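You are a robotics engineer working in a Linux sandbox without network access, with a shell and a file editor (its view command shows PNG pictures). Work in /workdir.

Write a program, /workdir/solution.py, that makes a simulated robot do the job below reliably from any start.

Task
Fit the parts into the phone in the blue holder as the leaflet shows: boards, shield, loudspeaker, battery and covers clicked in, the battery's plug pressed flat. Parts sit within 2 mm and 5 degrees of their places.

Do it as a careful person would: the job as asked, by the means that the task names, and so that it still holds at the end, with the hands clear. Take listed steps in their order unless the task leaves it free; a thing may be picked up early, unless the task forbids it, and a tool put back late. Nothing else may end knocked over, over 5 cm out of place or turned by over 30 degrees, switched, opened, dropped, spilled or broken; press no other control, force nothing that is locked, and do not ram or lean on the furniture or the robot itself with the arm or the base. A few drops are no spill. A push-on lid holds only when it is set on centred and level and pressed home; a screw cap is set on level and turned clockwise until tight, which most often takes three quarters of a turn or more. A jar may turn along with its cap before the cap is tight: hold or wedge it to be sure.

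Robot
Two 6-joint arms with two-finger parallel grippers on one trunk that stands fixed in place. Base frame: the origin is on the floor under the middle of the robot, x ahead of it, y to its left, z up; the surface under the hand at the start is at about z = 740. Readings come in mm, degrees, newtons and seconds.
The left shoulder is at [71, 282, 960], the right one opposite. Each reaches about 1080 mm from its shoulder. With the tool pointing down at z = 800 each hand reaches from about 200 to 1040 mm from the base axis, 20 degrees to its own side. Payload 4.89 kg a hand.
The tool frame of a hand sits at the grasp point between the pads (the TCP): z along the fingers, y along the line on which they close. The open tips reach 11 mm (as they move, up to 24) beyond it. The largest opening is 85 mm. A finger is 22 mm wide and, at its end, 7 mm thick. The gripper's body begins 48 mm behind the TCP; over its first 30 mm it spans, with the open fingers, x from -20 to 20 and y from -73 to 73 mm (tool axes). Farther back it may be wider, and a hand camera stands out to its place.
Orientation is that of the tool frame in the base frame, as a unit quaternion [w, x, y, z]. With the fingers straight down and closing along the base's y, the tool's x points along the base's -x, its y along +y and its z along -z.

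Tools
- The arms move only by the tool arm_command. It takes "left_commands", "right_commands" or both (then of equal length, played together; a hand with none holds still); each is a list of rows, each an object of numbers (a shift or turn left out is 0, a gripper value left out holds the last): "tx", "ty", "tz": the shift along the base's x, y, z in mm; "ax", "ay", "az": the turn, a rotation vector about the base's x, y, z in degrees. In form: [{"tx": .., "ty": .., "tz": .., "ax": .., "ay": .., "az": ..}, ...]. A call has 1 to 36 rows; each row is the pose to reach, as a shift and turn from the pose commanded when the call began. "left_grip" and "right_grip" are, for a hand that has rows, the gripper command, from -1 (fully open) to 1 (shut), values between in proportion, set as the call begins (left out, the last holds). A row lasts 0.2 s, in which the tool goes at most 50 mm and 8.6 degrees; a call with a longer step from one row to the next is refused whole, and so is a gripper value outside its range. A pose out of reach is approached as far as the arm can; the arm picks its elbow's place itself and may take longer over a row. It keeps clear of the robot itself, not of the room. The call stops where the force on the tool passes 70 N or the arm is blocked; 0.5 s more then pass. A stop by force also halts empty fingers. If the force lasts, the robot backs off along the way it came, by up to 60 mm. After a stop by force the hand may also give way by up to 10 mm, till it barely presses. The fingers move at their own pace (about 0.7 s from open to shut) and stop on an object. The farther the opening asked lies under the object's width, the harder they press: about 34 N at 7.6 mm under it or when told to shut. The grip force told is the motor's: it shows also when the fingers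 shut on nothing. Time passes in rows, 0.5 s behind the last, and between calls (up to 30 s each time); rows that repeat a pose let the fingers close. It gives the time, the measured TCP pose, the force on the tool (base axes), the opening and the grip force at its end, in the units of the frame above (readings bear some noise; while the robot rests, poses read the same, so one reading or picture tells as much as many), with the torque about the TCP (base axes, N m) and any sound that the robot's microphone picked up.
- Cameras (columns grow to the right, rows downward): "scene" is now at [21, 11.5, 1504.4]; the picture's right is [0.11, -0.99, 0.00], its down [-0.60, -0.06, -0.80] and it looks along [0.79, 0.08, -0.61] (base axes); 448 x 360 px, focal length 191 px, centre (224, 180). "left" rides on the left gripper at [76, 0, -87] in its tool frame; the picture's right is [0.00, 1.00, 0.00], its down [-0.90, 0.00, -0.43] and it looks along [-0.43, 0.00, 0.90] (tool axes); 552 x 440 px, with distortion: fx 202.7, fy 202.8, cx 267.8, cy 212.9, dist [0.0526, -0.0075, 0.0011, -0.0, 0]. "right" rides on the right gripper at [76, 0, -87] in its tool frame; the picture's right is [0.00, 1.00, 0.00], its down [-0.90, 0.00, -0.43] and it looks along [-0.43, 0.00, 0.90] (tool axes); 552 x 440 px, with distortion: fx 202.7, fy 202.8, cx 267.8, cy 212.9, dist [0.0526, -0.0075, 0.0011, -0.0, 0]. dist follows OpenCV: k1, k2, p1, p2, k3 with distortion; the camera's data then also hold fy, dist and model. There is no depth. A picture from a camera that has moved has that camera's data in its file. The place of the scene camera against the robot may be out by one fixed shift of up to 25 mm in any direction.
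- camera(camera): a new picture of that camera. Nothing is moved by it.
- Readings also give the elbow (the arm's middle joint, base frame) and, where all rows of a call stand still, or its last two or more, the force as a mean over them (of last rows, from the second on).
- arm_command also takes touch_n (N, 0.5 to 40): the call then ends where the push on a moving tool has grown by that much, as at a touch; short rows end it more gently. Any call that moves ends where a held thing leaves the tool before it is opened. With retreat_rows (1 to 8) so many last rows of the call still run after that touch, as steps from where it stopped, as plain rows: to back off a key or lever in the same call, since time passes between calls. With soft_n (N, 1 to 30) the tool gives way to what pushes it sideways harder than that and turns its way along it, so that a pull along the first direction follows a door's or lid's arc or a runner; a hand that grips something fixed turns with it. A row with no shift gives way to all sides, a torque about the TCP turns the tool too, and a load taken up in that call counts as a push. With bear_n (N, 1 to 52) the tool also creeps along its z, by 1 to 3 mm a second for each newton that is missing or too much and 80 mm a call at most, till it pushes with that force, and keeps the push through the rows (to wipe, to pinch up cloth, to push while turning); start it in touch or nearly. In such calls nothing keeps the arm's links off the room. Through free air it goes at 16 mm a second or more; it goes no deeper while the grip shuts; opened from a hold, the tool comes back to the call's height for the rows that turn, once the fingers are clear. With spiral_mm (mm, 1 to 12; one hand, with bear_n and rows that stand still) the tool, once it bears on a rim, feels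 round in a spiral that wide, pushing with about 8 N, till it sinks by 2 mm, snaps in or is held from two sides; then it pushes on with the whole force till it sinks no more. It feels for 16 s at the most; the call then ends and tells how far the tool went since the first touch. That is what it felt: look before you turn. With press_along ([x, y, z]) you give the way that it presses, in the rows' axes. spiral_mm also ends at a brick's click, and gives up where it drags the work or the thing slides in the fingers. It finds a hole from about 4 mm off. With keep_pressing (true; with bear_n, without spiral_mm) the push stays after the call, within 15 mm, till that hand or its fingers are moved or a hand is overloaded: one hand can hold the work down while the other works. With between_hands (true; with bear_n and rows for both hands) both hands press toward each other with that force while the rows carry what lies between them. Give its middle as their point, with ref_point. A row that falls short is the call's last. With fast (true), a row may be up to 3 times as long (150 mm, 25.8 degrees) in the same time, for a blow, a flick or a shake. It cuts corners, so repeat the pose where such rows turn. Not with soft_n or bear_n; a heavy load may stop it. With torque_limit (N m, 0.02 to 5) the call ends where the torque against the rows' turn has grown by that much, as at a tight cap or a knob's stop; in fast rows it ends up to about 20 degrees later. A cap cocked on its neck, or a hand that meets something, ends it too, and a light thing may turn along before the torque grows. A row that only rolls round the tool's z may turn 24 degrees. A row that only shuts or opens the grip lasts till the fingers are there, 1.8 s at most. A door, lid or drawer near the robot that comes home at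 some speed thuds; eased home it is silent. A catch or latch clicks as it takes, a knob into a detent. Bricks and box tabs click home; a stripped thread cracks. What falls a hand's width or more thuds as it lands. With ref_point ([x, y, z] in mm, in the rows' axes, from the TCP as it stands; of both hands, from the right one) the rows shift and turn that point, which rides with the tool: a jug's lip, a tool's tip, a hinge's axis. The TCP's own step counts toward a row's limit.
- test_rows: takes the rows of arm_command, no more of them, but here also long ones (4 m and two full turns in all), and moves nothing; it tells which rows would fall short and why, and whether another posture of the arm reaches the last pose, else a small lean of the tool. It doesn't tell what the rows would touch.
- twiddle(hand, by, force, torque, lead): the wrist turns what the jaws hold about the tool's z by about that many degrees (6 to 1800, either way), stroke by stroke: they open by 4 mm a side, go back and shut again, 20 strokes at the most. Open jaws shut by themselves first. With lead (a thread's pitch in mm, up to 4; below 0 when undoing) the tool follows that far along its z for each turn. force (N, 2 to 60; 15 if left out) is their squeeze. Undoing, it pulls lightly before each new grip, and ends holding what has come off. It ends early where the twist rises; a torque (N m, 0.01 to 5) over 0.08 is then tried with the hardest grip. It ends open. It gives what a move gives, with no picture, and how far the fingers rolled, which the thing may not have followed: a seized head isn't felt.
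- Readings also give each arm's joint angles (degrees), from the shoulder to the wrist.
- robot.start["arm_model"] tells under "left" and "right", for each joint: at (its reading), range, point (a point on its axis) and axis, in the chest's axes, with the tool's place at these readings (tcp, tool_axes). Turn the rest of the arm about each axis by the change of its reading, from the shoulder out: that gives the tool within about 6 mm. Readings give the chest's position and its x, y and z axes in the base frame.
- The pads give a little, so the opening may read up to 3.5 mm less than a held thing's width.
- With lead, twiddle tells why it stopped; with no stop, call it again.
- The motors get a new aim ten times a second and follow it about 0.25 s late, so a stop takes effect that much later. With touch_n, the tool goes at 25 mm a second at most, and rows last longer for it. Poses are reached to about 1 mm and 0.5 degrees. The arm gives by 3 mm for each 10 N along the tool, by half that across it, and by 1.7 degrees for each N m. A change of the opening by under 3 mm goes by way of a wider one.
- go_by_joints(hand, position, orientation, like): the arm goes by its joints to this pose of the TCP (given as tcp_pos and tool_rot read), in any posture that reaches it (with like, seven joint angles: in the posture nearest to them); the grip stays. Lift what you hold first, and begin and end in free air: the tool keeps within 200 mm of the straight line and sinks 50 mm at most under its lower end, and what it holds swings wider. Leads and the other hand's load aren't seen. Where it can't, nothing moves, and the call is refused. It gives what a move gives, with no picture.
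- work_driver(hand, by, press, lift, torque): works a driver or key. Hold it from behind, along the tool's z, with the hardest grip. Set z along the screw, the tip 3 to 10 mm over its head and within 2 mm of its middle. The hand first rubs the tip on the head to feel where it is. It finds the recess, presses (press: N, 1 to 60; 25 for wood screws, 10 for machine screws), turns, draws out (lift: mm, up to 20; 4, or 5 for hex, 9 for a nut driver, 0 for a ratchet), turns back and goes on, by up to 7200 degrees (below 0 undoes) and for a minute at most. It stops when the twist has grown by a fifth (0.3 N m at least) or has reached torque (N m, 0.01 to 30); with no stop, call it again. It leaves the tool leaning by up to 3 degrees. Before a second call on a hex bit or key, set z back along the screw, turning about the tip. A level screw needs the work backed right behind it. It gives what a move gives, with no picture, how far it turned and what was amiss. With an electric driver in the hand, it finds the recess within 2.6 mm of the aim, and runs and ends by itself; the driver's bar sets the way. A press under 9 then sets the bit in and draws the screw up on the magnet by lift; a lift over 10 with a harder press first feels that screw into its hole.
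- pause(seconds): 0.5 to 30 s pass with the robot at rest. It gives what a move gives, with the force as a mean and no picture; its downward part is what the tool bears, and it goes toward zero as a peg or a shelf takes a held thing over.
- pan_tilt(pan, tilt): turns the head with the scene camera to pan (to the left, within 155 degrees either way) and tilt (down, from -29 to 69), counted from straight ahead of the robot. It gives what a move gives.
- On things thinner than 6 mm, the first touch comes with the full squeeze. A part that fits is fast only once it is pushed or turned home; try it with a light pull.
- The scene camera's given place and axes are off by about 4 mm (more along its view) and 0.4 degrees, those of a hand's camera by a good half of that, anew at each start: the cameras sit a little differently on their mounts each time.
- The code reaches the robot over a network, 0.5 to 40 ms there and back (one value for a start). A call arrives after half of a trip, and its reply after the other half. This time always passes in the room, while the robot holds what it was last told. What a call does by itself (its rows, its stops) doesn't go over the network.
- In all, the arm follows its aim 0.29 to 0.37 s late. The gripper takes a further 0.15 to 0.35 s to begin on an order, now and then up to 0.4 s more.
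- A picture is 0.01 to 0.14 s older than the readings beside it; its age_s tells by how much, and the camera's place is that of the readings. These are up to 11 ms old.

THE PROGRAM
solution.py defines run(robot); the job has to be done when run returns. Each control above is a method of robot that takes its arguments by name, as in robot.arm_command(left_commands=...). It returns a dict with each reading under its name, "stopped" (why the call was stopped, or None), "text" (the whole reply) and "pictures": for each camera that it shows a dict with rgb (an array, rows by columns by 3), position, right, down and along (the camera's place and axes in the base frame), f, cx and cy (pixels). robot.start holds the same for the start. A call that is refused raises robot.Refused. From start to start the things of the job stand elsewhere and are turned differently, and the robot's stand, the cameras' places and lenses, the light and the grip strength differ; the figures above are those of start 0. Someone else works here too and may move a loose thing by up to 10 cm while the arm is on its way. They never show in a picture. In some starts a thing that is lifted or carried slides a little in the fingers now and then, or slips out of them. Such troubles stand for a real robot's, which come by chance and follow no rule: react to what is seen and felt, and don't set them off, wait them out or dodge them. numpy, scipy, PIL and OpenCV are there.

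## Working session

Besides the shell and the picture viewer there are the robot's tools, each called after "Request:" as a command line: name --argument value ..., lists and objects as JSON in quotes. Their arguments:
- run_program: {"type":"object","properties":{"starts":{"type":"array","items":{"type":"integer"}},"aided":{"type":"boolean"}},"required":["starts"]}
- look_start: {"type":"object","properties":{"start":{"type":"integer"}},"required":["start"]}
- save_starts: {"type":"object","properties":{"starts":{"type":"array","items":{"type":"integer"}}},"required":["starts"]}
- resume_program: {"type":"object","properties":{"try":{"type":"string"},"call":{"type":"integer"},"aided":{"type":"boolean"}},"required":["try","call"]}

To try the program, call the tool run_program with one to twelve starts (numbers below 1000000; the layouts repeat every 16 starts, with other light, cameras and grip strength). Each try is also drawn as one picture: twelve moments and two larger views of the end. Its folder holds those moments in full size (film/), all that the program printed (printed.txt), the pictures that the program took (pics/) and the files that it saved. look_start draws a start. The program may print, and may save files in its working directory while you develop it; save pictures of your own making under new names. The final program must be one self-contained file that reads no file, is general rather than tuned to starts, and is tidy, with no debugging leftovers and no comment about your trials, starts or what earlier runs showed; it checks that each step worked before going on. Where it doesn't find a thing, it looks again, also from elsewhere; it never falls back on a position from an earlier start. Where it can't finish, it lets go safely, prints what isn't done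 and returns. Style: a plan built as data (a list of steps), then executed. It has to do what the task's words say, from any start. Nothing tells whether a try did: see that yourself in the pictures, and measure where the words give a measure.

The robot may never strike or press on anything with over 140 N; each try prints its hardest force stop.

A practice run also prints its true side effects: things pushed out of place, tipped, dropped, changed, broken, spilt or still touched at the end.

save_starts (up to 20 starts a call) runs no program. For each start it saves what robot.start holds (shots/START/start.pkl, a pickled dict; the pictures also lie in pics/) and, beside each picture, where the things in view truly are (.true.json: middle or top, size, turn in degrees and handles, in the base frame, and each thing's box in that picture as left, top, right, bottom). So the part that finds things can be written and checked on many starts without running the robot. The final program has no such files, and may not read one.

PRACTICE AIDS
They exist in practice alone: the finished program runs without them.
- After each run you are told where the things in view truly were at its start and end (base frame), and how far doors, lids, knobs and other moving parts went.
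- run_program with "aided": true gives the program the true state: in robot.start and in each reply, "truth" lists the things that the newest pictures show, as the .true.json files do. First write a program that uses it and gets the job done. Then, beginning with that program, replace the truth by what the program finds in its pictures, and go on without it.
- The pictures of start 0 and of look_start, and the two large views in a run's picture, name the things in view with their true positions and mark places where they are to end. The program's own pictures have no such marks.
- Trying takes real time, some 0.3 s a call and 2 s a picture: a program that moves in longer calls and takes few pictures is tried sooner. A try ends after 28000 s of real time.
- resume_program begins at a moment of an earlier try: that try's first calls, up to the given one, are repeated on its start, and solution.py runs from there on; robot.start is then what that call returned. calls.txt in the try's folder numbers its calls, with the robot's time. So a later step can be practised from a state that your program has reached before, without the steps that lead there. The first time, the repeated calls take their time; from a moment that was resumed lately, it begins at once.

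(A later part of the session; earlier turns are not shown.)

Request:
run_program --starts '[13,15,3,28,29,31]' --aided true

```text
start 13: the program ran to its end; ended at 273 s after 212 calls; force stops 0; side effects: none; picture: runs/015_start13/film.png
truly, at the start (base frame, mm): main camera middle [619.0, 261.0, 755.0], turned -103.0 degrees; wide camera middle [696.0, 301.0, 755.0], turned -117.0 degrees; front camera middle [601.0, 206.0, 754.0], turned -105.0 degrees; earpiece middle [639.0, 320.0, 754.0], turned -114.0 degrees; vibration motor middle [729.0, 171.0, 754.0], turned -109.0 degrees; main board middle [678.0, 246.0, 754.0], turned -106.0 degrees; copper shield can middle [658.0, 187.0, 752.0], turned -113.0 degrees; charging board middle [752.0, -237.0, 754.0], turned -83.0 degrees; loudspeaker box middle [750.0, -182.0, 754.0], turned -94.0 degrees; yellow-edged phone battery middle [651.0, -223.0, 754.0], turned -86.0 degrees; main board cover middle [754.0, 247.0, 752.0], turned -112.0 degrees; white antenna cover middle [754.0, -295.0, 752.0], turned -84.0 degrees; steel heater tube middle [695.0, 405.0, 789.0], turned -90.0 degrees; knurled ring nut middle [620.0, 415.0, 747.0], turned -90.0 degrees; new heater middle [755.0, 405.0, 782.0], turned -90.0 degrees; burnt heater middle [815.0, 405.0, 782.0], turned -90.0 degrees
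truly, at the end (base frame, mm): main camera middle [620.0, 263.0, 755.0], turned -102.0 degrees; wide camera middle [697.0, 301.0, 755.0], turned -117.0 degrees; front camera middle [601.0, 208.0, 754.0], turned -104.0 degrees; earpiece middle [640.0, 321.0, 754.0], turned -115.0 degrees; main board middle [680.0, 252.0, 754.0], turned -104.0 degrees; copper shield can middle [659.0, 189.0, 752.0], turned -112.0 degrees; charging board middle [752.0, -237.0, 754.0], turned -83.0 degrees; loudspeaker box middle [750.0, -182.0, 754.0], turned -94.0 degrees; yellow-edged phone battery middle [651.0, -223.0, 754.0], turned -86.0 degrees; main board cover middle [755.0, 248.0, 752.0], turned -112.0 degrees; white antenna cover middle [754.0, -295.0, 752.0], turned -84.0 degrees; small parts board middle [688.0, 239.0, 746.0], turned -109.0 degrees; steel heater tube middle [695.0, 405.0, 789.0], turned -90.0 degrees; new heater middle [755.0, 405.0, 782.0], turned -90.0 degrees; knurled ring nut middle [620.0, 415.0, 747.0], turned -90.0 degrees; heater stand middle [755.0, 405.0, 753.0], turned -90.0 degrees
truly, parts that move: battery ribbon plug turns from 0 (shut) to 70 (open) degrees: 45 at the start, 45 to 45 on the way, 45 at the end
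  -0.5 dw  -0.2 F  16.3
GR main boar d -0.41 lean 0 staged 0 sq 3.5 offx  0.71 rise  0.00 Fz   0.5 dw   0.0 F  16.3
GR main boar d -0.41 lean 0 staged 0 sq 3.5 offx -0.06 rise  0.00 Fz   0.1 dw   0.1 F  16.3
GR main boar d -0.31 lean 0 staged 1 sq 3.5 offx -0.12 rise -0.70 Fz   0.9 dw  -0.1 F  15.9
GR main boar d -1.01 lean 0 staged 1 sq 1.8 offx  0.85 rise  0.10 Fz  -1.3 dw   0.0 F   5.9
GR main boar d  0.39 lean 0 staged 1 sq 1.8 offx -0.63 rise -0.30 Fz  -0.5 dw   1.1 F   0.0
real 378 cpu 5

start 15: the program ran to its end; ended at 260 s after 209 calls; force stops 0; side effects: none; picture: runs/015_start15/film.png
truly, at the start (base frame, mm): main camera middle [730.0, 223.0, 755.0], turned -82.0 degrees; wide camera middle [788.0, 288.0, 755.0], turned -96.0 degrees; earpiece middle [728.0, 285.0, 754.0], turned -93.0 degrees; main board middle [790.0, 230.0, 754.0], turned -85.0 degrees; copper shield can middle [792.0, 168.0, 752.0], turned -92.0 degrees; charging board middle [800.0, -263.0, 754.0], turned -91.0 degrees; loudspeaker box middle [805.0, -208.0, 754.0], turned -102.0 degrees; yellow-edged phone battery middle [702.0, -234.0, 754.0], turned -94.0 degrees; main board cover middle [861.0, 258.0, 752.0], turned -91.0 degrees; knurled ring nut middle [670.0, 415.0, 747.0], turned -90.0 degrees; steel heater tube middle [745.0, 405.0, 789.0], turned -90.0 degrees; new heater middle [805.0, 405.0, 782.0], turned -90.0 degrees; small parts board middle [802.0, 226.0, 746.0], turned -88.0 degrees; heater stand middle [805.0, 405.0, 753.0], turned -90.0 degrees; battery parts board middle [755.0, -258.0, 746.0], turned -96.0 degrees; empty phone frame middle [815.0, 0.0, 754.0], turned -90.0 degrees
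truly, at the end (base frame, mm): main camera middle [732.0, 221.0, 755.0], turned -73.0 degrees; wide camera middle [788.0, 287.0, 755.0], turned -96.0 degrees; front camera middle [731.0, 165.0, 754.0], turned -92.0 degrees; earpiece middle [731.0, 297.0, 747.0], turned 88.0 degrees; vibration motor middle [865.0, 179.0, 754.0], turned -88.0 degrees; main board middle [790.0, 230.0, 754.0], turned -86.0 degrees; copper shield can middle [791.0, 166.0, 752.0], turned -90.0 degrees; charging board middle [800.0, -263.0, 754.0], turned -91.0 degrees; yellow-edged phone battery middle [702.0, -234.0, 754.0], turned -94.0 degrees; main board cover middle [861.0, 257.0, 752.0], turned -91.0 degrees; white antenna cover middle [793.0, -320.0, 752.0], turned -92.0 degrees; small parts board middle [802.0, 225.0, 746.0], turned -88.0 degrees; new heater middle [805.0, 405.0, 782.0], turned -90.0 degrees; heater stand middle [805.0, 405.0, 753.0], turned -90.0 degrees; steel heater tube middle [745.0, 405.0, 789.0], turned -90.0 degrees; burnt heater middle [865.0, 405.0, 782.0], turned -90.0 degrees
   0.2 dw  -0.2 F  10.5
GR main boar d -0.51 lean 0 staged 1 sq 1.8 offx  0.06 rise  0.00 Fz   0.1 dw   0.0 F   3.8
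GR main boar d -0.51 lean 0 staged 1 sq 3.5 offx  0.07 rise  0.00 Fz   0.7 dw   0.1 F  12.9
GR main boar d -0.51 lean 0 staged 0 sq 3.5 offx  0.06 rise  0.10 Fz   0.6 dw   0.2 F  10.5
GR main boar d -0.41 lean 0 staged 1 sq 1.8 offx  0.06 rise  0.00 Fz   0.1 dw   0.1 F   4.8
GR main boar d -0.51 lean 0 staged 1 sq 1.8 offx  0.07 rise  1.10 Fz  -0.3 dw   0.1 F   2.5
real 358 cpu 4

start 3: the program ran to its end; ended at 236 s after 181 calls; force stops 0; side effects: none; picture: runs/015_start3/film.png
truly, at the start (base frame, mm): main camera middle [753.0, 134.0, 755.0], turned -83.0 degrees; wide camera middle [812.0, 198.0, 755.0], turned -97.0 degrees; front camera middle [755.0, 76.0, 754.0], turned -85.0 degrees; earpiece middle [752.0, 196.0, 754.0], turned -94.0 degrees; main board middle [813.0, 140.0, 754.0], turned -86.0 degrees; copper shield can middle [815.0, 78.0, 752.0], turned -93.0 degrees; charging board middle [971.0, -359.0, 754.0], turned -85.0 degrees; loudspeaker box middle [971.0, -304.0, 754.0], turned -96.0 degrees; yellow-edged phone battery middle [871.0, -340.0, 754.0], turned -88.0 degrees; main board cover middle [885.0, 167.0, 752.0], turned -92.0 degrees; white antenna cover middle [970.0, -417.0, 752.0], turned -86.0 degrees; knurled ring nut middle [770.0, 315.0, 747.0], turned -90.0 degrees; steel heater tube middle [845.0, 305.0, 789.0], turned -90.0 degrees; small parts board middle [825.0, 136.0, 746.0], turned -89.0 degrees; new heater middle [905.0, 305.0, 782.0], turned -90.0 degrees; heater stand middle [905.0, 305.0, 753.0], turned -90.0 degrees
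truly, at the end (base frame, mm): main camera middle [753.0, 134.0, 755.0], turned -83.0 degrees; wide camera middle [812.0, 198.0, 755.0], turned -97.0 degrees; front camera middle [755.0, 76.0, 754.0], turned -85.0 degrees; earpiece middle [752.0, 196.0, 754.0], turned -94.0 degrees; vibration motor middle [886.0, 87.0, 754.0], turned -89.0 degrees; main board middle [813.0, 140.0, 754.0], turned -86.0 degrees; copper shield can middle [815.0, 78.0, 752.0], turned -93.0 degrees; charging board middle [973.0, -356.0, 754.0], turned -85.0 degrees; loudspeaker box middle [973.0, -303.0, 754.0], turned -99.0 degrees; yellow-edged phone battery middle [871.0, -340.0, 754.0], turned -88.0 degrees; main board cover middle [885.0, 167.0, 752.0], turned -92.0 degrees; white antenna cover middle [970.0, -414.0, 752.0], turned -86.0 degrees; battery parts board middle [926.0, -358.0, 746.0], turned -90.0 degrees; battery ribbon plug middle [877.0, -293.0, 761.0], turned to 45.0 degrees (shut 0.0, open 70.0); empty phone frame middle [915.0, -100.0, 754.0], turned -90.0 degrees; phone leaflet middle [1199.0, -179.0, 873.0], turned -73.0 degrees
truly, parts that move: battery ribbon plug turns from 0 (shut) to 70 (open) degrees: 45 at the start, 45 to 45 on the way, 45 at the end
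   0.6 dw   0.0 F   9.8
GR charging  d -0.50 lean 8 staged 0 sq 1.8 offx  0.86 rise  0.40 Fz  -0.4 dw  -0.1 F   5.7
GR charging  d -0.00 lean 8 staged 1 sq 1.8 offx -1.36 rise  0.10 Fz   0.4 dw   0.1 F   5.6
GR charging  d  0.31 lean 8 staged 0 sq 3.5 offx  1.24 rise  0.00 Fz   0.0 dw   0.3 F  10.7
GR charging  d  0.10 lean 8 staged 0 sq 1.8 offx -1.56 rise  0.00 Fz   0.7 dw  -0.1 F   4.1
GR charging  d  0.20 lean 8 staged 1 sq 1.8 offx  1.22 rise  0.10 Fz   0.7 dw   0.0 F   4.9
real 325 cpu 4

start 28: the program ran to its end; ended at 263 s after 205 calls; force stops 0; side effects: none; picture: runs/015_start28/film.png
truly, at the start (base frame, mm): main camera middle [674.0, 314.0, 755.0], turned -102.0 degrees; wide camera middle [750.0, 355.0, 755.0], turned -116.0 degrees; front camera middle [657.0, 259.0, 754.0], turned -104.0 degrees; earpiece middle [693.0, 373.0, 754.0], turned -113.0 degrees; vibration motor middle [785.0, 226.0, 754.0], turned -108.0 degrees; main board middle [733.0, 300.0, 754.0], turned -105.0 degrees; copper shield can middle [714.0, 240.0, 752.0], turned -112.0 degrees; charging board middle [790.0, -182.0, 754.0], turned -68.0 degrees; loudspeaker box middle [773.0, -129.0, 754.0], turned -79.0 degrees; yellow-edged phone battery middle [689.0, -195.0, 754.0], turned -71.0 degrees; main board cover middle [809.0, 303.0, 752.0], turned -111.0 degrees; white antenna cover middle [807.0, -237.0, 752.0], turned -69.0 degrees; steel heater tube middle [695.0, 455.0, 789.0], turned -90.0 degrees; new heater middle [755.0, 455.0, 782.0], turned -90.0 degrees; knurled ring nut middle [620.0, 465.0, 747.0], turned -90.0 degrees; battery parts board middle [747.0, -195.0, 746.0], turned -73.0 degrees
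truly, at the end (base frame, mm): main camera middle [675.0, 313.0, 755.0], turned -105.0 degrees; wide camera middle [750.0, 355.0, 755.0], turned -116.0 degrees; front camera middle [654.0, 251.0, 749.0], turned -107.0 degrees; earpiece middle [694.0, 373.0, 754.0], turned -112.0 degrees; main board middle [733.0, 301.0, 754.0], turned -106.0 degrees; copper shield can middle [714.0, 240.0, 752.0], turned -112.0 degrees; charging board middle [790.0, -182.0, 754.0], turned -68.0 degrees; loudspeaker box middle [773.0, -129.0, 754.0], turned -79.0 degrees; yellow-edged phone battery middle [689.0, -195.0, 754.0], turned -71.0 degrees; main board cover middle [809.0, 303.0, 752.0], turned -111.0 degrees; white antenna cover middle [807.0, -237.0, 752.0], turned -69.0 degrees; small parts board middle [743.0, 292.0, 746.0], turned -108.0 degrees; new heater middle [755.0, 455.0, 782.0], turned -90.0 degrees; heater stand middle [755.0, 455.0, 753.0], turned -90.0 degrees; steel heater tube middle [695.0, 455.0, 789.0], turned -90.0 degrees; burnt heater middle [815.0, 455.0, 782.0], turned -90.0 degrees
truly, parts that move: battery ribbon plug turns from 0 (shut) to 70 (open) degrees: 45 at the start, 45 to 45 on the way, 45 at the end
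  -0.2 dw  -1.1 F   0.9
GR main boar d  0.19 lean 0 staged 1 sq 1.8 offx -1.71 rise  0.10 Fz  -0.2 dw  -1.3 F   0.1
GR main boar d  0.49 lean 0 staged 1 sq 3.5 offx  1.35 rise -0.40 Fz  -0.7 dw   0.0 F  15.8
GR main boar d  0.19 lean 0 staged 0 sq 1.8 offx -1.04 rise  0.00 Fz   0.4 dw  -1.7 F   0.0
GR main boar d  0.09 lean 0 staged 0 sq 1.8 offx  0.06 rise  0.00 Fz  -0.3 dw   0.0 F   4.8
GR main boar d  0.09 lean 0 staged 0 sq 3.5 offx -0.20 rise -0.10 Fz  -0.1 dw   0.4 F  13.2
real 350 cpu 4

start 29: the program ran to its end; ended at 271 s after 215 calls; force stops 0; side effects: none; picture: runs/015_start29/film.png
truly, at the start (base frame, mm): main camera middle [619.0, 261.0, 755.0], turned -103.0 degrees; wide camera middle [696.0, 300.0, 755.0], turned -117.0 degrees; front camera middle [601.0, 206.0, 754.0], turned -105.0 degrees; earpiece middle [639.0, 320.0, 754.0], turned -114.0 degrees; vibration motor middle [729.0, 171.0, 754.0], turned -109.0 degrees; main board middle [678.0, 245.0, 754.0], turned -106.0 degrees; copper shield can middle [658.0, 187.0, 752.0], turned -113.0 degrees; charging board middle [751.0, -238.0, 754.0], turned -83.0 degrees; loudspeaker box middle [749.0, -183.0, 754.0], turned -94.0 degrees; yellow-edged phone battery middle [651.0, -223.0, 754.0], turned -86.0 degrees; main board cover middle [754.0, 247.0, 752.0], turned -112.0 degrees; white antenna cover middle [754.0, -296.0, 752.0], turned -84.0 degrees; battery ribbon plug middle [655.0, -175.0, 761.0], turned to 45.0 degrees (shut 0.0, open 70.0); steel heater tube middle [695.0, 405.0, 789.0], turned -90.0 degrees; battery parts board middle [706.0, -239.0, 746.0], turned -88.0 degrees; new heater middle [755.0, 405.0, 782.0], turned -90.0 degrees
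truly, at the end (base frame, mm): main camera middle [620.0, 264.0, 755.0], turned -102.0 degrees; wide camera middle [696.0, 301.0, 755.0], turned -117.0 degrees; front camera middle [602.0, 207.0, 754.0], turned -107.0 degrees; earpiece middle [640.0, 322.0, 754.0], turned -115.0 degrees; main board middle [678.0, 248.0, 754.0], turned -106.0 degrees; copper shield can middle [658.0, 189.0, 752.0], turned -111.0 degrees; loudspeaker box middle [749.0, -183.0, 754.0], turned -94.0 degrees; yellow-edged phone battery middle [651.0, -223.0, 754.0], turned -86.0 degrees; main board cover middle [754.0, 248.0, 752.0], turned -112.0 degrees; white antenna cover middle [754.0, -296.0, 752.0], turned -84.0 degrees; small parts board middle [688.0, 239.0, 746.0], turned -109.0 degrees; steel heater tube middle [695.0, 405.0, 789.0], turned -90.0 degrees; new heater middle [755.0, 405.0, 782.0], turned -90.0 degrees; heater stand middle [755.0, 405.0, 753.0], turned -90.0 degrees; knurled ring nut middle [620.0, 415.0, 747.0], turned -90.0 degrees; burnt heater middle [815.0, 405.0, 782.0], turned -90.0 degrees
truly, parts that move: battery ribbon plug turns from 0 (shut) to 70 (open) degrees: 45 at the start, 45 to 45 on the way, 45 at the end
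  -0.6 dw   0.0 F   3.3
GR main boar d -0.71 lean 0 staged 1 sq 1.8 offx -0.04 rise  0.00 Fz   0.2 dw   0.0 F   6.0
GR main boar d -0.51 lean 0 staged 0 sq 1.8 offx  1.05 rise  0.10 Fz   0.2 dw   0.1 F   3.5
GR main boar d -0.41 lean 0 staged 0 sq 1.8 offx -0.10 rise  0.00 Fz   0.4 dw   0.0 F   3.3
GR main boar d -0.31 lean 0 staged 0 sq 3.5 offx -0.09 rise  0.10 Fz   0.2 dw   0.3 F   9.0
GR main boar d  1.09 lean 0 staged 1 sq 3.5 offx -0.09 rise  1.30 Fz   3.5 dw  -3.3 F   0.2
real 380 cpu 4

start 31: the program ran to its end; ended at 259 s after 208 calls; force stops 0; side effects: none; picture: runs/015_start31/film.png
truly, at the start (base frame, mm): main camera middle [730.0, 223.0, 755.0], turned -82.0 degrees; wide camera middle [788.0, 288.0, 755.0], turned -96.0 degrees; earpiece middle [728.0, 285.0, 754.0], turned -93.0 degrees; main board middle [790.0, 230.0, 754.0], turned -85.0 degrees; copper shield can middle [792.0, 168.0, 752.0], turned -92.0 degrees; charging board middle [800.0, -263.0, 754.0], turned -91.0 degrees; loudspeaker box middle [805.0, -208.0, 754.0], turned -102.0 degrees; yellow-edged phone battery middle [702.0, -234.0, 754.0], turned -94.0 degrees; main board cover middle [861.0, 258.0, 752.0], turned -91.0 degrees; white antenna cover middle [793.0, -320.0, 752.0], turned -92.0 degrees; steel heater tube middle [745.0, 405.0, 789.0], turned -90.0 degrees; knurled ring nut middle [670.0, 415.0, 747.0], turned -90.0 degrees; new heater middle [805.0, 405.0, 782.0], turned -90.0 degrees; heater stand middle [805.0, 405.0, 753.0], turned -90.0 degrees; small parts board middle [802.0, 226.0, 746.0], turned -88.0 degrees; burnt heater middle [865.0, 405.0, 782.0], turned -90.0 degrees
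truly, at the end (base frame, mm): main camera middle [731.0, 225.0, 755.0], turned -83.0 degrees; wide camera middle [788.0, 288.0, 755.0], turned -96.0 degrees; front camera middle [745.0, 162.0, 747.0], turned -169.0 degrees; earpiece middle [728.0, 286.0, 754.0], turned -94.0 degrees; vibration motor middle [868.0, 170.0, 750.0], turned -174.0 degrees; main board middle [789.0, 237.0, 754.0], turned -86.0 degrees; copper shield can middle [792.0, 167.0, 752.0], turned -91.0 degrees; charging board middle [800.0, -263.0, 754.0], turned -91.0 degrees; yellow-edged phone battery middle [702.0, -234.0, 754.0], turned -94.0 degrees; main board cover middle [861.0, 258.0, 752.0], turned -91.0 degrees; white antenna cover middle [793.0, -320.0, 752.0], turned -92.0 degrees; small parts board middle [802.0, 226.0, 746.0], turned -88.0 degrees; new heater middle [805.0, 405.0, 782.0], turned -90.0 degrees; heater stand middle [805.0, 405.0, 753.0], turned -90.0 degrees; steel heater tube middle [745.0, 405.0, 789.0], turned -90.0 degrees; burnt heater middle [865.0, 405.0, 782.0], turned -90.0 degrees
   0.2 dw   0.1 F   3.5
GR main boar d -0.71 lean 0 staged 0 sq 3.5 offx -0.18 rise  0.00 Fz  -0.7 dw   0.1 F   8.9
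GR main boar d -0.71 lean 0 staged 1 sq 1.8 offx -0.09 rise  0.00 Fz   0.1 dw  -0.2 F   3.7
GR main boar d  0.29 lean 0 staged 1 sq 3.5 offx -0.19 rise  1.40 Fz   2.7 dw  -2.7 F   1.0
GR main boar d  0.29 lean 0 staged 0 sq 3.5 offx -4.84 rise  0.00 Fz   0.7 dw  -4.1 F   0.2
GR main boar d  0.49 lean 0 staged 1 sq 1.8 offx -3.29 rise  0.00 Fz  -0.3 dw  -2.0 F   0.0
real 356 cpu 5
```

```bash
cd /workdir; cat > gr.py <<'EOF'
import glob,re,sys,collections
R=collections.defaultdict(list)
for f in glob.glob(f'runs/{sys.argv[1]}_start*/printed.txt'):
    for l in open(f):
        if l.startswith('GR '):
            v=l[13:].split(); d=dict(zip(v[::2],map(float,v[1::2])))
            bad=d['rise']>0.9 or d['dw']<-1.2 or d['F']<2
            R[l[3:12],int(d['staged']),d['sq']].append((d['d'],f"{d['d']:.1f}:{d['F']:.0f}"+(f"X(r{d['rise']:.1f},w{d['dw']:.1f},o{d['offx']:.1f})" if bad else '')))
        if l.startswith('FELL'): print(f,l.strip())
for k in sorted(R): print(k,' '.join(s for _,s in sorted(R[k])))
EOF
python3 gr.py 015
```

```text
runs/015_start28/printed.txt FELL front camera
runs/015_start15/printed.txt FELL earpiece
('charging ', 0, 1.8) -1.3:5 -0.5:6 0.1:4
('charging ', 0, 3.5) -1.4:10 -1.3:11 -0.5:10 -0.2:10 0.1:11 0.3:11
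('charging ', 1, 1.8) -0.0:6 0.2:5
('charging ', 1, 3.5) -0.2:10
('copper sh', 0, 1.8) -2.4:8 -1.5:6 -1.2:7 -1.1:7 -1.0:7 -0.8:12 -0.4:7 0.0:4 0.2:4 0.2:4 0.2:6 1.2:5
('copper sh', 0, 3.5) -1.3:14 -1.2:12 -1.0:16 -0.1:10 -0.1:9 0.2:13 0.2:8 0.3:5X(r0.9,w-1.5,o0.1) 1.1:1X(r0.9,w-2.8,o1.2)
('copper sh', 1, 1.8) -2.5:6 -1.2:10 -1.2:7 -1.2:5 -1.1:6
('copper sh', 1, 3.5) -1.3:10 -1.2:20 -1.2:20 -1.2:9 -1.0:10 -1.0:13 -1.0:20 -0.2:12 0.0:12
('earpiece ', 0, 1.8) -1.6:4 -0.9:29 -0.9:30 -0.1:38 -0.0:32 0.4:27 0.4:28 0.5:28 0.6:28 1.7:1X(r1.6,w-2.2,o-0.1) 1.7:1X(r1.8,w-3.5,o-0.2)
('earpiece ', 0, 3.5) -1.6:10 -1.0:30 -0.5:38 0.2:31 0.5:29 1.3:0X(r1.8,w-3.6,o-0.1)
('earpiece ', 1, 1.8) -0.7:7 -0.6:7 -0.2:7 -0.2:9 0.1:5 0.2:5 0.3:6 0.7:6
('earpiece ', 1, 3.5) -1.4:10 -1.0:29 -0.6:36 -0.6:9 -0.1:39 0.6:13 0.9:40 1.1:12 1.4:16
('front cam', 0, 1.8) -1.5:4 -1.1:29 -0.8:6 -0.6:24 -0.2:5 -0.1:3 0.2:8 0.8:0X(r0.6,w-1.0,o-0.9) 1.5:0X(r0.0,w-2.4,o2.2)
('front cam', 0, 3.5) -1.3:11 -0.8:27 -0.2:11 -0.1:11 0.2:32 0.4:32 0.5:13 0.7:11 0.7:24 1.3:1X(r2.4,w-5.0,o-0.3) 1.6:1X(r2.0,w-3.6,o-1.1)
('front cam', 1, 1.8) -1.3:4 -0.8:5 -0.3:5 0.2:31 0.5:4
('front cam', 1, 3.5) -1.1:16 -1.0:32 -0.6:16 -0.2:24 -0.0:11 0.2:12 1.3:13 1.6:13 1.7:11
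('loudspeak', 0, 1.8) -1.3:4 0.8:4
('loudspeak', 0, 3.5) -0.3:10 0.2:11
('loudspeak', 1, 1.8) 0.3:3 0.5:3 0.5:4
('loudspeak', 1, 3.5) -1.4:10 -1.3:13 0.5:11 0.6:10 0.6:10
('main boar', 0, 1.8) -0.5:4 -0.4:3 0.1:5 0.2:0X(r0.0,w-1.7,o-1.0) 0.3:1X(r0.1,w-1.1,o-2.8)
('main boar', 0, 3.5) -1.2:10 -1.2:13 -0.7:9 -0.6:16 -0.6:16 -0.5:10 -0.4:16 -0.4:16 -0.3:9 0.1:13 0.3:0X(r0.0,w-4.1,o-4.8)
('main boar', 1, 1.8) -1.6:5 -1.0:6 -0.7:4 -0.7:4 -0.7:5 -0.7:6 -0.5:2X(r1.1,w0.1,o0.1) -0.5:3 -0.5:4 -0.4:5 0.2:0X(r0.1,w-1.3,o-1.7) 0.4:0X(r-0.3,w1.1,o-0.6) 0.5:0X(r0.0,w-2.0,o-3.3)
('main boar', 1, 3.5) -0.5:13 -0.3:16 0.1:0X(r1.9,w-3.2,o-0.0) 0.3:1X(r1.4,w-2.7,o-0.2) 0.5:16 1.1:0X(r1.3,w-3.3,o-0.1)
('main came', 0, 1.8) -1.3:4 -0.8:5 -0.7:9 0.1:4 0.4:9 0.5:8 0.5:9 1.0:5 1.0:7 1.0:7
('main came', 0, 3.5) -0.8:15 -0.7:10 -0.5:9 0.4:10 1.0:10 1.1:10 1.3:10 1.6:18
('main came', 1, 1.8) -0.7:7 -0.6:4 -0.6:8 -0.4:4 -0.3:4 0.2:6 1.0:7 1.3:6
('main came', 1, 3.5) -1.4:9 -1.3:10 -1.1:16 -1.0:12 -0.9:9 -0.8:9 -0.8:11 -0.5:12 0.8:13
('vibration', 0, 1.8) -2.0:18 -0.9:22 -0.9:7 -0.6:6 0.1:6 1.0:4 1.1:4
('vibration', 0, 3.5) -1.2:9X(r1.2,w0.0,o0.0) -0.9:20 -0.9:21 -0.9:21 -0.5:9 -0.1:10 0.0:12 0.1:21 0.1:10 1.1:0X(r2.0,w-3.1,o0.2) 1.4:0X(r1.9,w-3.8,o0.1)
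('vibration', 1, 1.8) -1.8:20 -1.7:5 -1.1:5 -0.7:6 0.0:4 0.1:6 0.2:6 0.3:4 1.6:0X(r0.1,w-2.0,o-0.1)
('vibration', 1, 3.5) -1.9:8 -1.2:8 -1.1:14 -1.1:13 -0.9:18 0.1:15 0.3:10 2.0:0X(r0.7,w-3.3,o-0.3)
('white ant', 0, 1.8) -0.8:6 -0.8:6 -0.5:4 0.1:6
('white ant', 0, 3.5) -1.0:10 -0.8:11
('white ant', 1, 1.8) -1.0:4 -0.8:4 -0.5:5 -0.1:4
('white ant', 1, 3.5) -0.8:10 -0.5:11
```

```bash
cd /workdir && ls && cat mk.sh && cat src/a_head.py src/b_models.py
```

```text
br.sh
c1.pkl
c1.py
c2.py
c3.py
c4.py
c5.pkl
c5.py
c6.py
cal.pkl
calls.py
cam.py
e1.py
e2.py
e3.py
e4.py
e5.py
e6.py
e7.py
e8.py
e9.py
fit0.py
gr.py
hist.py
mk.sh
mos.py
pics
runs
shots
solution.py
src
start0
t2.py
t3.py
t4.py
t5.py
truth.py
vw.py
x_common.py
xlib.py
cd /workdir; cat src/a_*.py src/b_*.py src/c_*.py $(ls src/d_*.py 2>/dev/null) src/e_*.py "$@" src/z_debug.py > solution.py; python3 -c "import solution"; date
"""Fit the parts into the phone in the blue holder, in the leaflet's order.

Lengths are in mm, angles in degrees, forces in N. Poses are 4 x 4 matrices.
"""
from collections import namedtuple
from dataclasses import dataclass
from functools import lru_cache

import cv2
import numpy as np
from numpy.linalg import inv, norm
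from scipy.spatial.transform import Rotation
from scipy.special import ndtr


# ---------------------------------------------------------------- geometry

def frame(position=(0, 0, 0), axes=np.eye(3)):
    pose = np.eye(4)
    pose[:3, :3], pose[:3, 3] = axes, position
    return pose


def shift(x=0.0, y=0.0, z=0.0):
    return frame((x, y, z))


def turn(x=0.0, y=0.0, z=0.0):
    return frame(axes=Rotation.from_rotvec((x, y, z), degrees=True).as_matrix())


def from_six(six):
    return shift(*six[:3]) @ turn(*six[3:])


def to_six(pose):
    return np.r_[pose[:3, 3], Rotation.from_matrix(pose[:3, :3]).as_rotvec(degrees=True)]


def gap(start, end):
    """The shift and the turn, in the base's axes, that lead from one pose to another."""
    return np.r_[end[:3, 3] - start[:3, 3], to_six(end @ inv(start))[3:]]


def moved(pose, six):
    """The pose after a shift and a turn about its own origin, both in the base's axes."""
    return frame(pose[:3, 3] + six[:3], turn(*six[3:])[:3, :3] @ pose[:3, :3])


def carry(pose, points):
    return np.asarray(points, float) @ pose[:3, :3].T + pose[:3, 3]


def yaw_of(pose):
    return np.degrees(np.arctan2(pose[1, 0], pose[0, 0]))


def wrap(angle, period=360):
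    return (angle + period / 2) % period - period / 2


# ---------------------------------------------------------------- the things

# A rounded box between two heights. It is a flat patch where they are equal,
# and a pocket where its face lies under its base.
Block = namedtuple("Block", "x y length width radius base face material", defaults=[None])


def disc(x, y, diameter, base, face, material=None):
    return Block(x, y, diameter, diameter, diameter / 2, base, face, material)


@dataclass(frozen=True, eq=False)
class Part:
    name: str
    blocks: tuple           # the first one is the body
    place: tuple            # where its origin belongs, in the phone's axes
    period: int = 360       # the turn after which it looks the same; 0 if it is round

    @property
    def body(self):
        return self.blocks[0]


BENCH, FLOOR, DECK, RIM = -10.0, 3.0, 5.5, 8.5      # heights in the phone's axes
POST = 2.0
PLAY = 0.35

FRONT_CAMERA = Part("front camera", (
    Block(0, 0, 8.5, 8.5, 0.6, 0, 3.0, "gold"),
    disc(0, 0, 6.6, 3.0, 3.7, "black"), disc(0, 0, 3.4, 3.9, 3.9, "glass")),
    (-74.75, 24, FLOOR), 90)
EARPIECE = Part("earpiece", (
    Block(0, 0, 7, 15, 1, 0, 3.2, "black"), Block(0, 0, 4.5, 11, 0.5, 3.5, 3.5, "steel")),
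    (-75.5, 3, FLOOR), 180)
WIDE_CAMERA = Part("wide camera", (
    Block(0, 0, 11, 11, 0.6, 0, 3.9, "blue"),
    disc(0, 0, 8.6, 3.9, 4.7, "black"), disc(0, 0, 4.5, 4.9, 4.9, "glass")),
    (-51, -26, FLOOR), 90)
MAIN_CAMERA = Part("main camera", (
    Block(0, 0, 14, 14, 0.6, 0, 4.2, "steel"),
    disc(0, 0, 11, 4.2, 5.0, "black"), disc(0, 0, 5.9, 5.2, 5.2, "glass")),
    (-70, -26, FLOOR), 90)
MAIN_BOARD = Part("main board", (
    Block(0, 0, 32, 47, 0.5, 0, 1.8, "green"), Block(-4, 2, 17.4, 22.4, 0, 1.8, 3.0, "black"),
    Block(11, 0.5, 4.6, 10, 0, 2.1, 2.1, "gold"), Block(-9.9, -18.1, 7, 6, 0, 1.8, 2.8, "steel"),
    Block(8.1, -18.1, 6, 4, 0, 1.8, 2.6, "steel")),
    (-53, 7.5, FLOOR))
SHIELD = Part("copper shield can", (
    Block(0, 0, 19.8, 25, 0.5, -1.2, 0.55, "copper"),),
    (-57, 9.5, FLOOR + 3), 180)
MOTOR = Part("vibration motor", (
    disc(0, 0, 10, 0, 3.4, "steel"), disc(0, 0, 6.7, 3.4, 3.4, "red")),
    (66, 26.5, FLOOR), 0)
CHARGING_BOARD = Part("charging board", (
    Block(0, 0, 22, 26, 0.5, 0, 1.8, "blue"), Block(7.2, 0, 7.3, 9, 0.5, 1.8, 3.9, "steel")),
    (66, 5, FLOOR))
LOUDSPEAKER = Part("loudspeaker box", (
    Block(0, 0, 22, 22, 1.5, 0, 4.7, "black"), Block(-3.5, 0, 11, 15, 0.5, 5, 5, "steel"),
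    Block(8.6, 0, 2.4, 16, 0.5, 5, 5, "red")),
    (66, -22, FLOOR))
ANTENNA_COVER = Part("white antenna cover", (
    Block(0, 0, 24, 43, 2, -2, 0.5, "white"), Block(8, 0, 3, 32, 0.5, 0.6, 0.6, "gold")),
    (65.5, 12, DECK + 2))
BATTERY = Part("yellow-edged phone battery", (
    Block(0, 0, 84, 58, 1, 0, 4.1, "steel"), Block(-39, 0, 6, 58, 0, 0, 4.3, "yellow")),
    (9, 0, FLOOR))
MAIN_COVER = Part("main board cover", (
    Block(0, 0, 44.4, 51, 1.5, -2, 0.5, "black"), Block(7.1, 0, 24, 30, 0, 0.65, 0.65, "graphite"),
    disc(-15, -16, 6, 0.7, 0.7, "gold")),
    (-56.7, 8, DECK + 2))

POCKETED = (FRONT_CAMERA, EARPIECE, WIDE_CAMERA, MAIN_CAMERA, MAIN_BOARD, MOTOR,
            CHARGING_BOARD, LOUDSPEAKER, BATTERY)
PARTS = POCKETED + (SHIELD, ANTENNA_COVER, MAIN_COVER)

SCREWS = [(x, y) for x in (-90, 90) for y in (-44, 44)]
HOLDER = ((Block(0, 0, 196, 104, 6, BENCH, 3.9),)
          + tuple(disc(x, y, 9, 4, 5.8) for x, y in SCREWS)
          + tuple(disc(x, y, 4, 6.5, 6.5) for x, y in SCREWS))
BAY_MARKS = (Block(9, 12, 84, 8, 0, 2.9, 2.9), Block(9, -14, 84, 12, 0, 2.9, 2.9),
             Block(26, -1, 15, 7, 0, 2.9, 2.9))
BRASS_DOTS = tuple(disc(x, y, 3.4, 5.65, 5.65) for x, y in
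                   ((-32, 33), (48, 33), (76, 23), (48, -33), (-41, -33), (-60, -34)))


def pocket(part):
    body = part.body
    radius = 0 if part.period else body.radius + PLAY
    return Block(*part.place[:2], body.length + 2 * PLAY, body.width + 2 * PLAY, radius, DECK, FLOOR)


EMPTY_PHONE = HOLDER + BAY_MARKS + BRASS_DOTS + tuple(pocket(part) for part in POCKETED)

PAD = 11.0              # half the width of a finger
WIDEST = 85.0
MOUNT = shift(75.7, 0, -86.8) @ turn(y=-25.5) @ turn(z=90)      # the hand camera on the tool


def tip_length(opening):
    """How far the fingertips reach beyond the TCP."""
    return np.interp(opening, (0, 12.7, 26.3, 42.8, 54, 64.3, 75, 85.2),
                     (24.1, 24.3, 23.7, 22.0, 20.2, 18.0, 14.9, 10.9))
```

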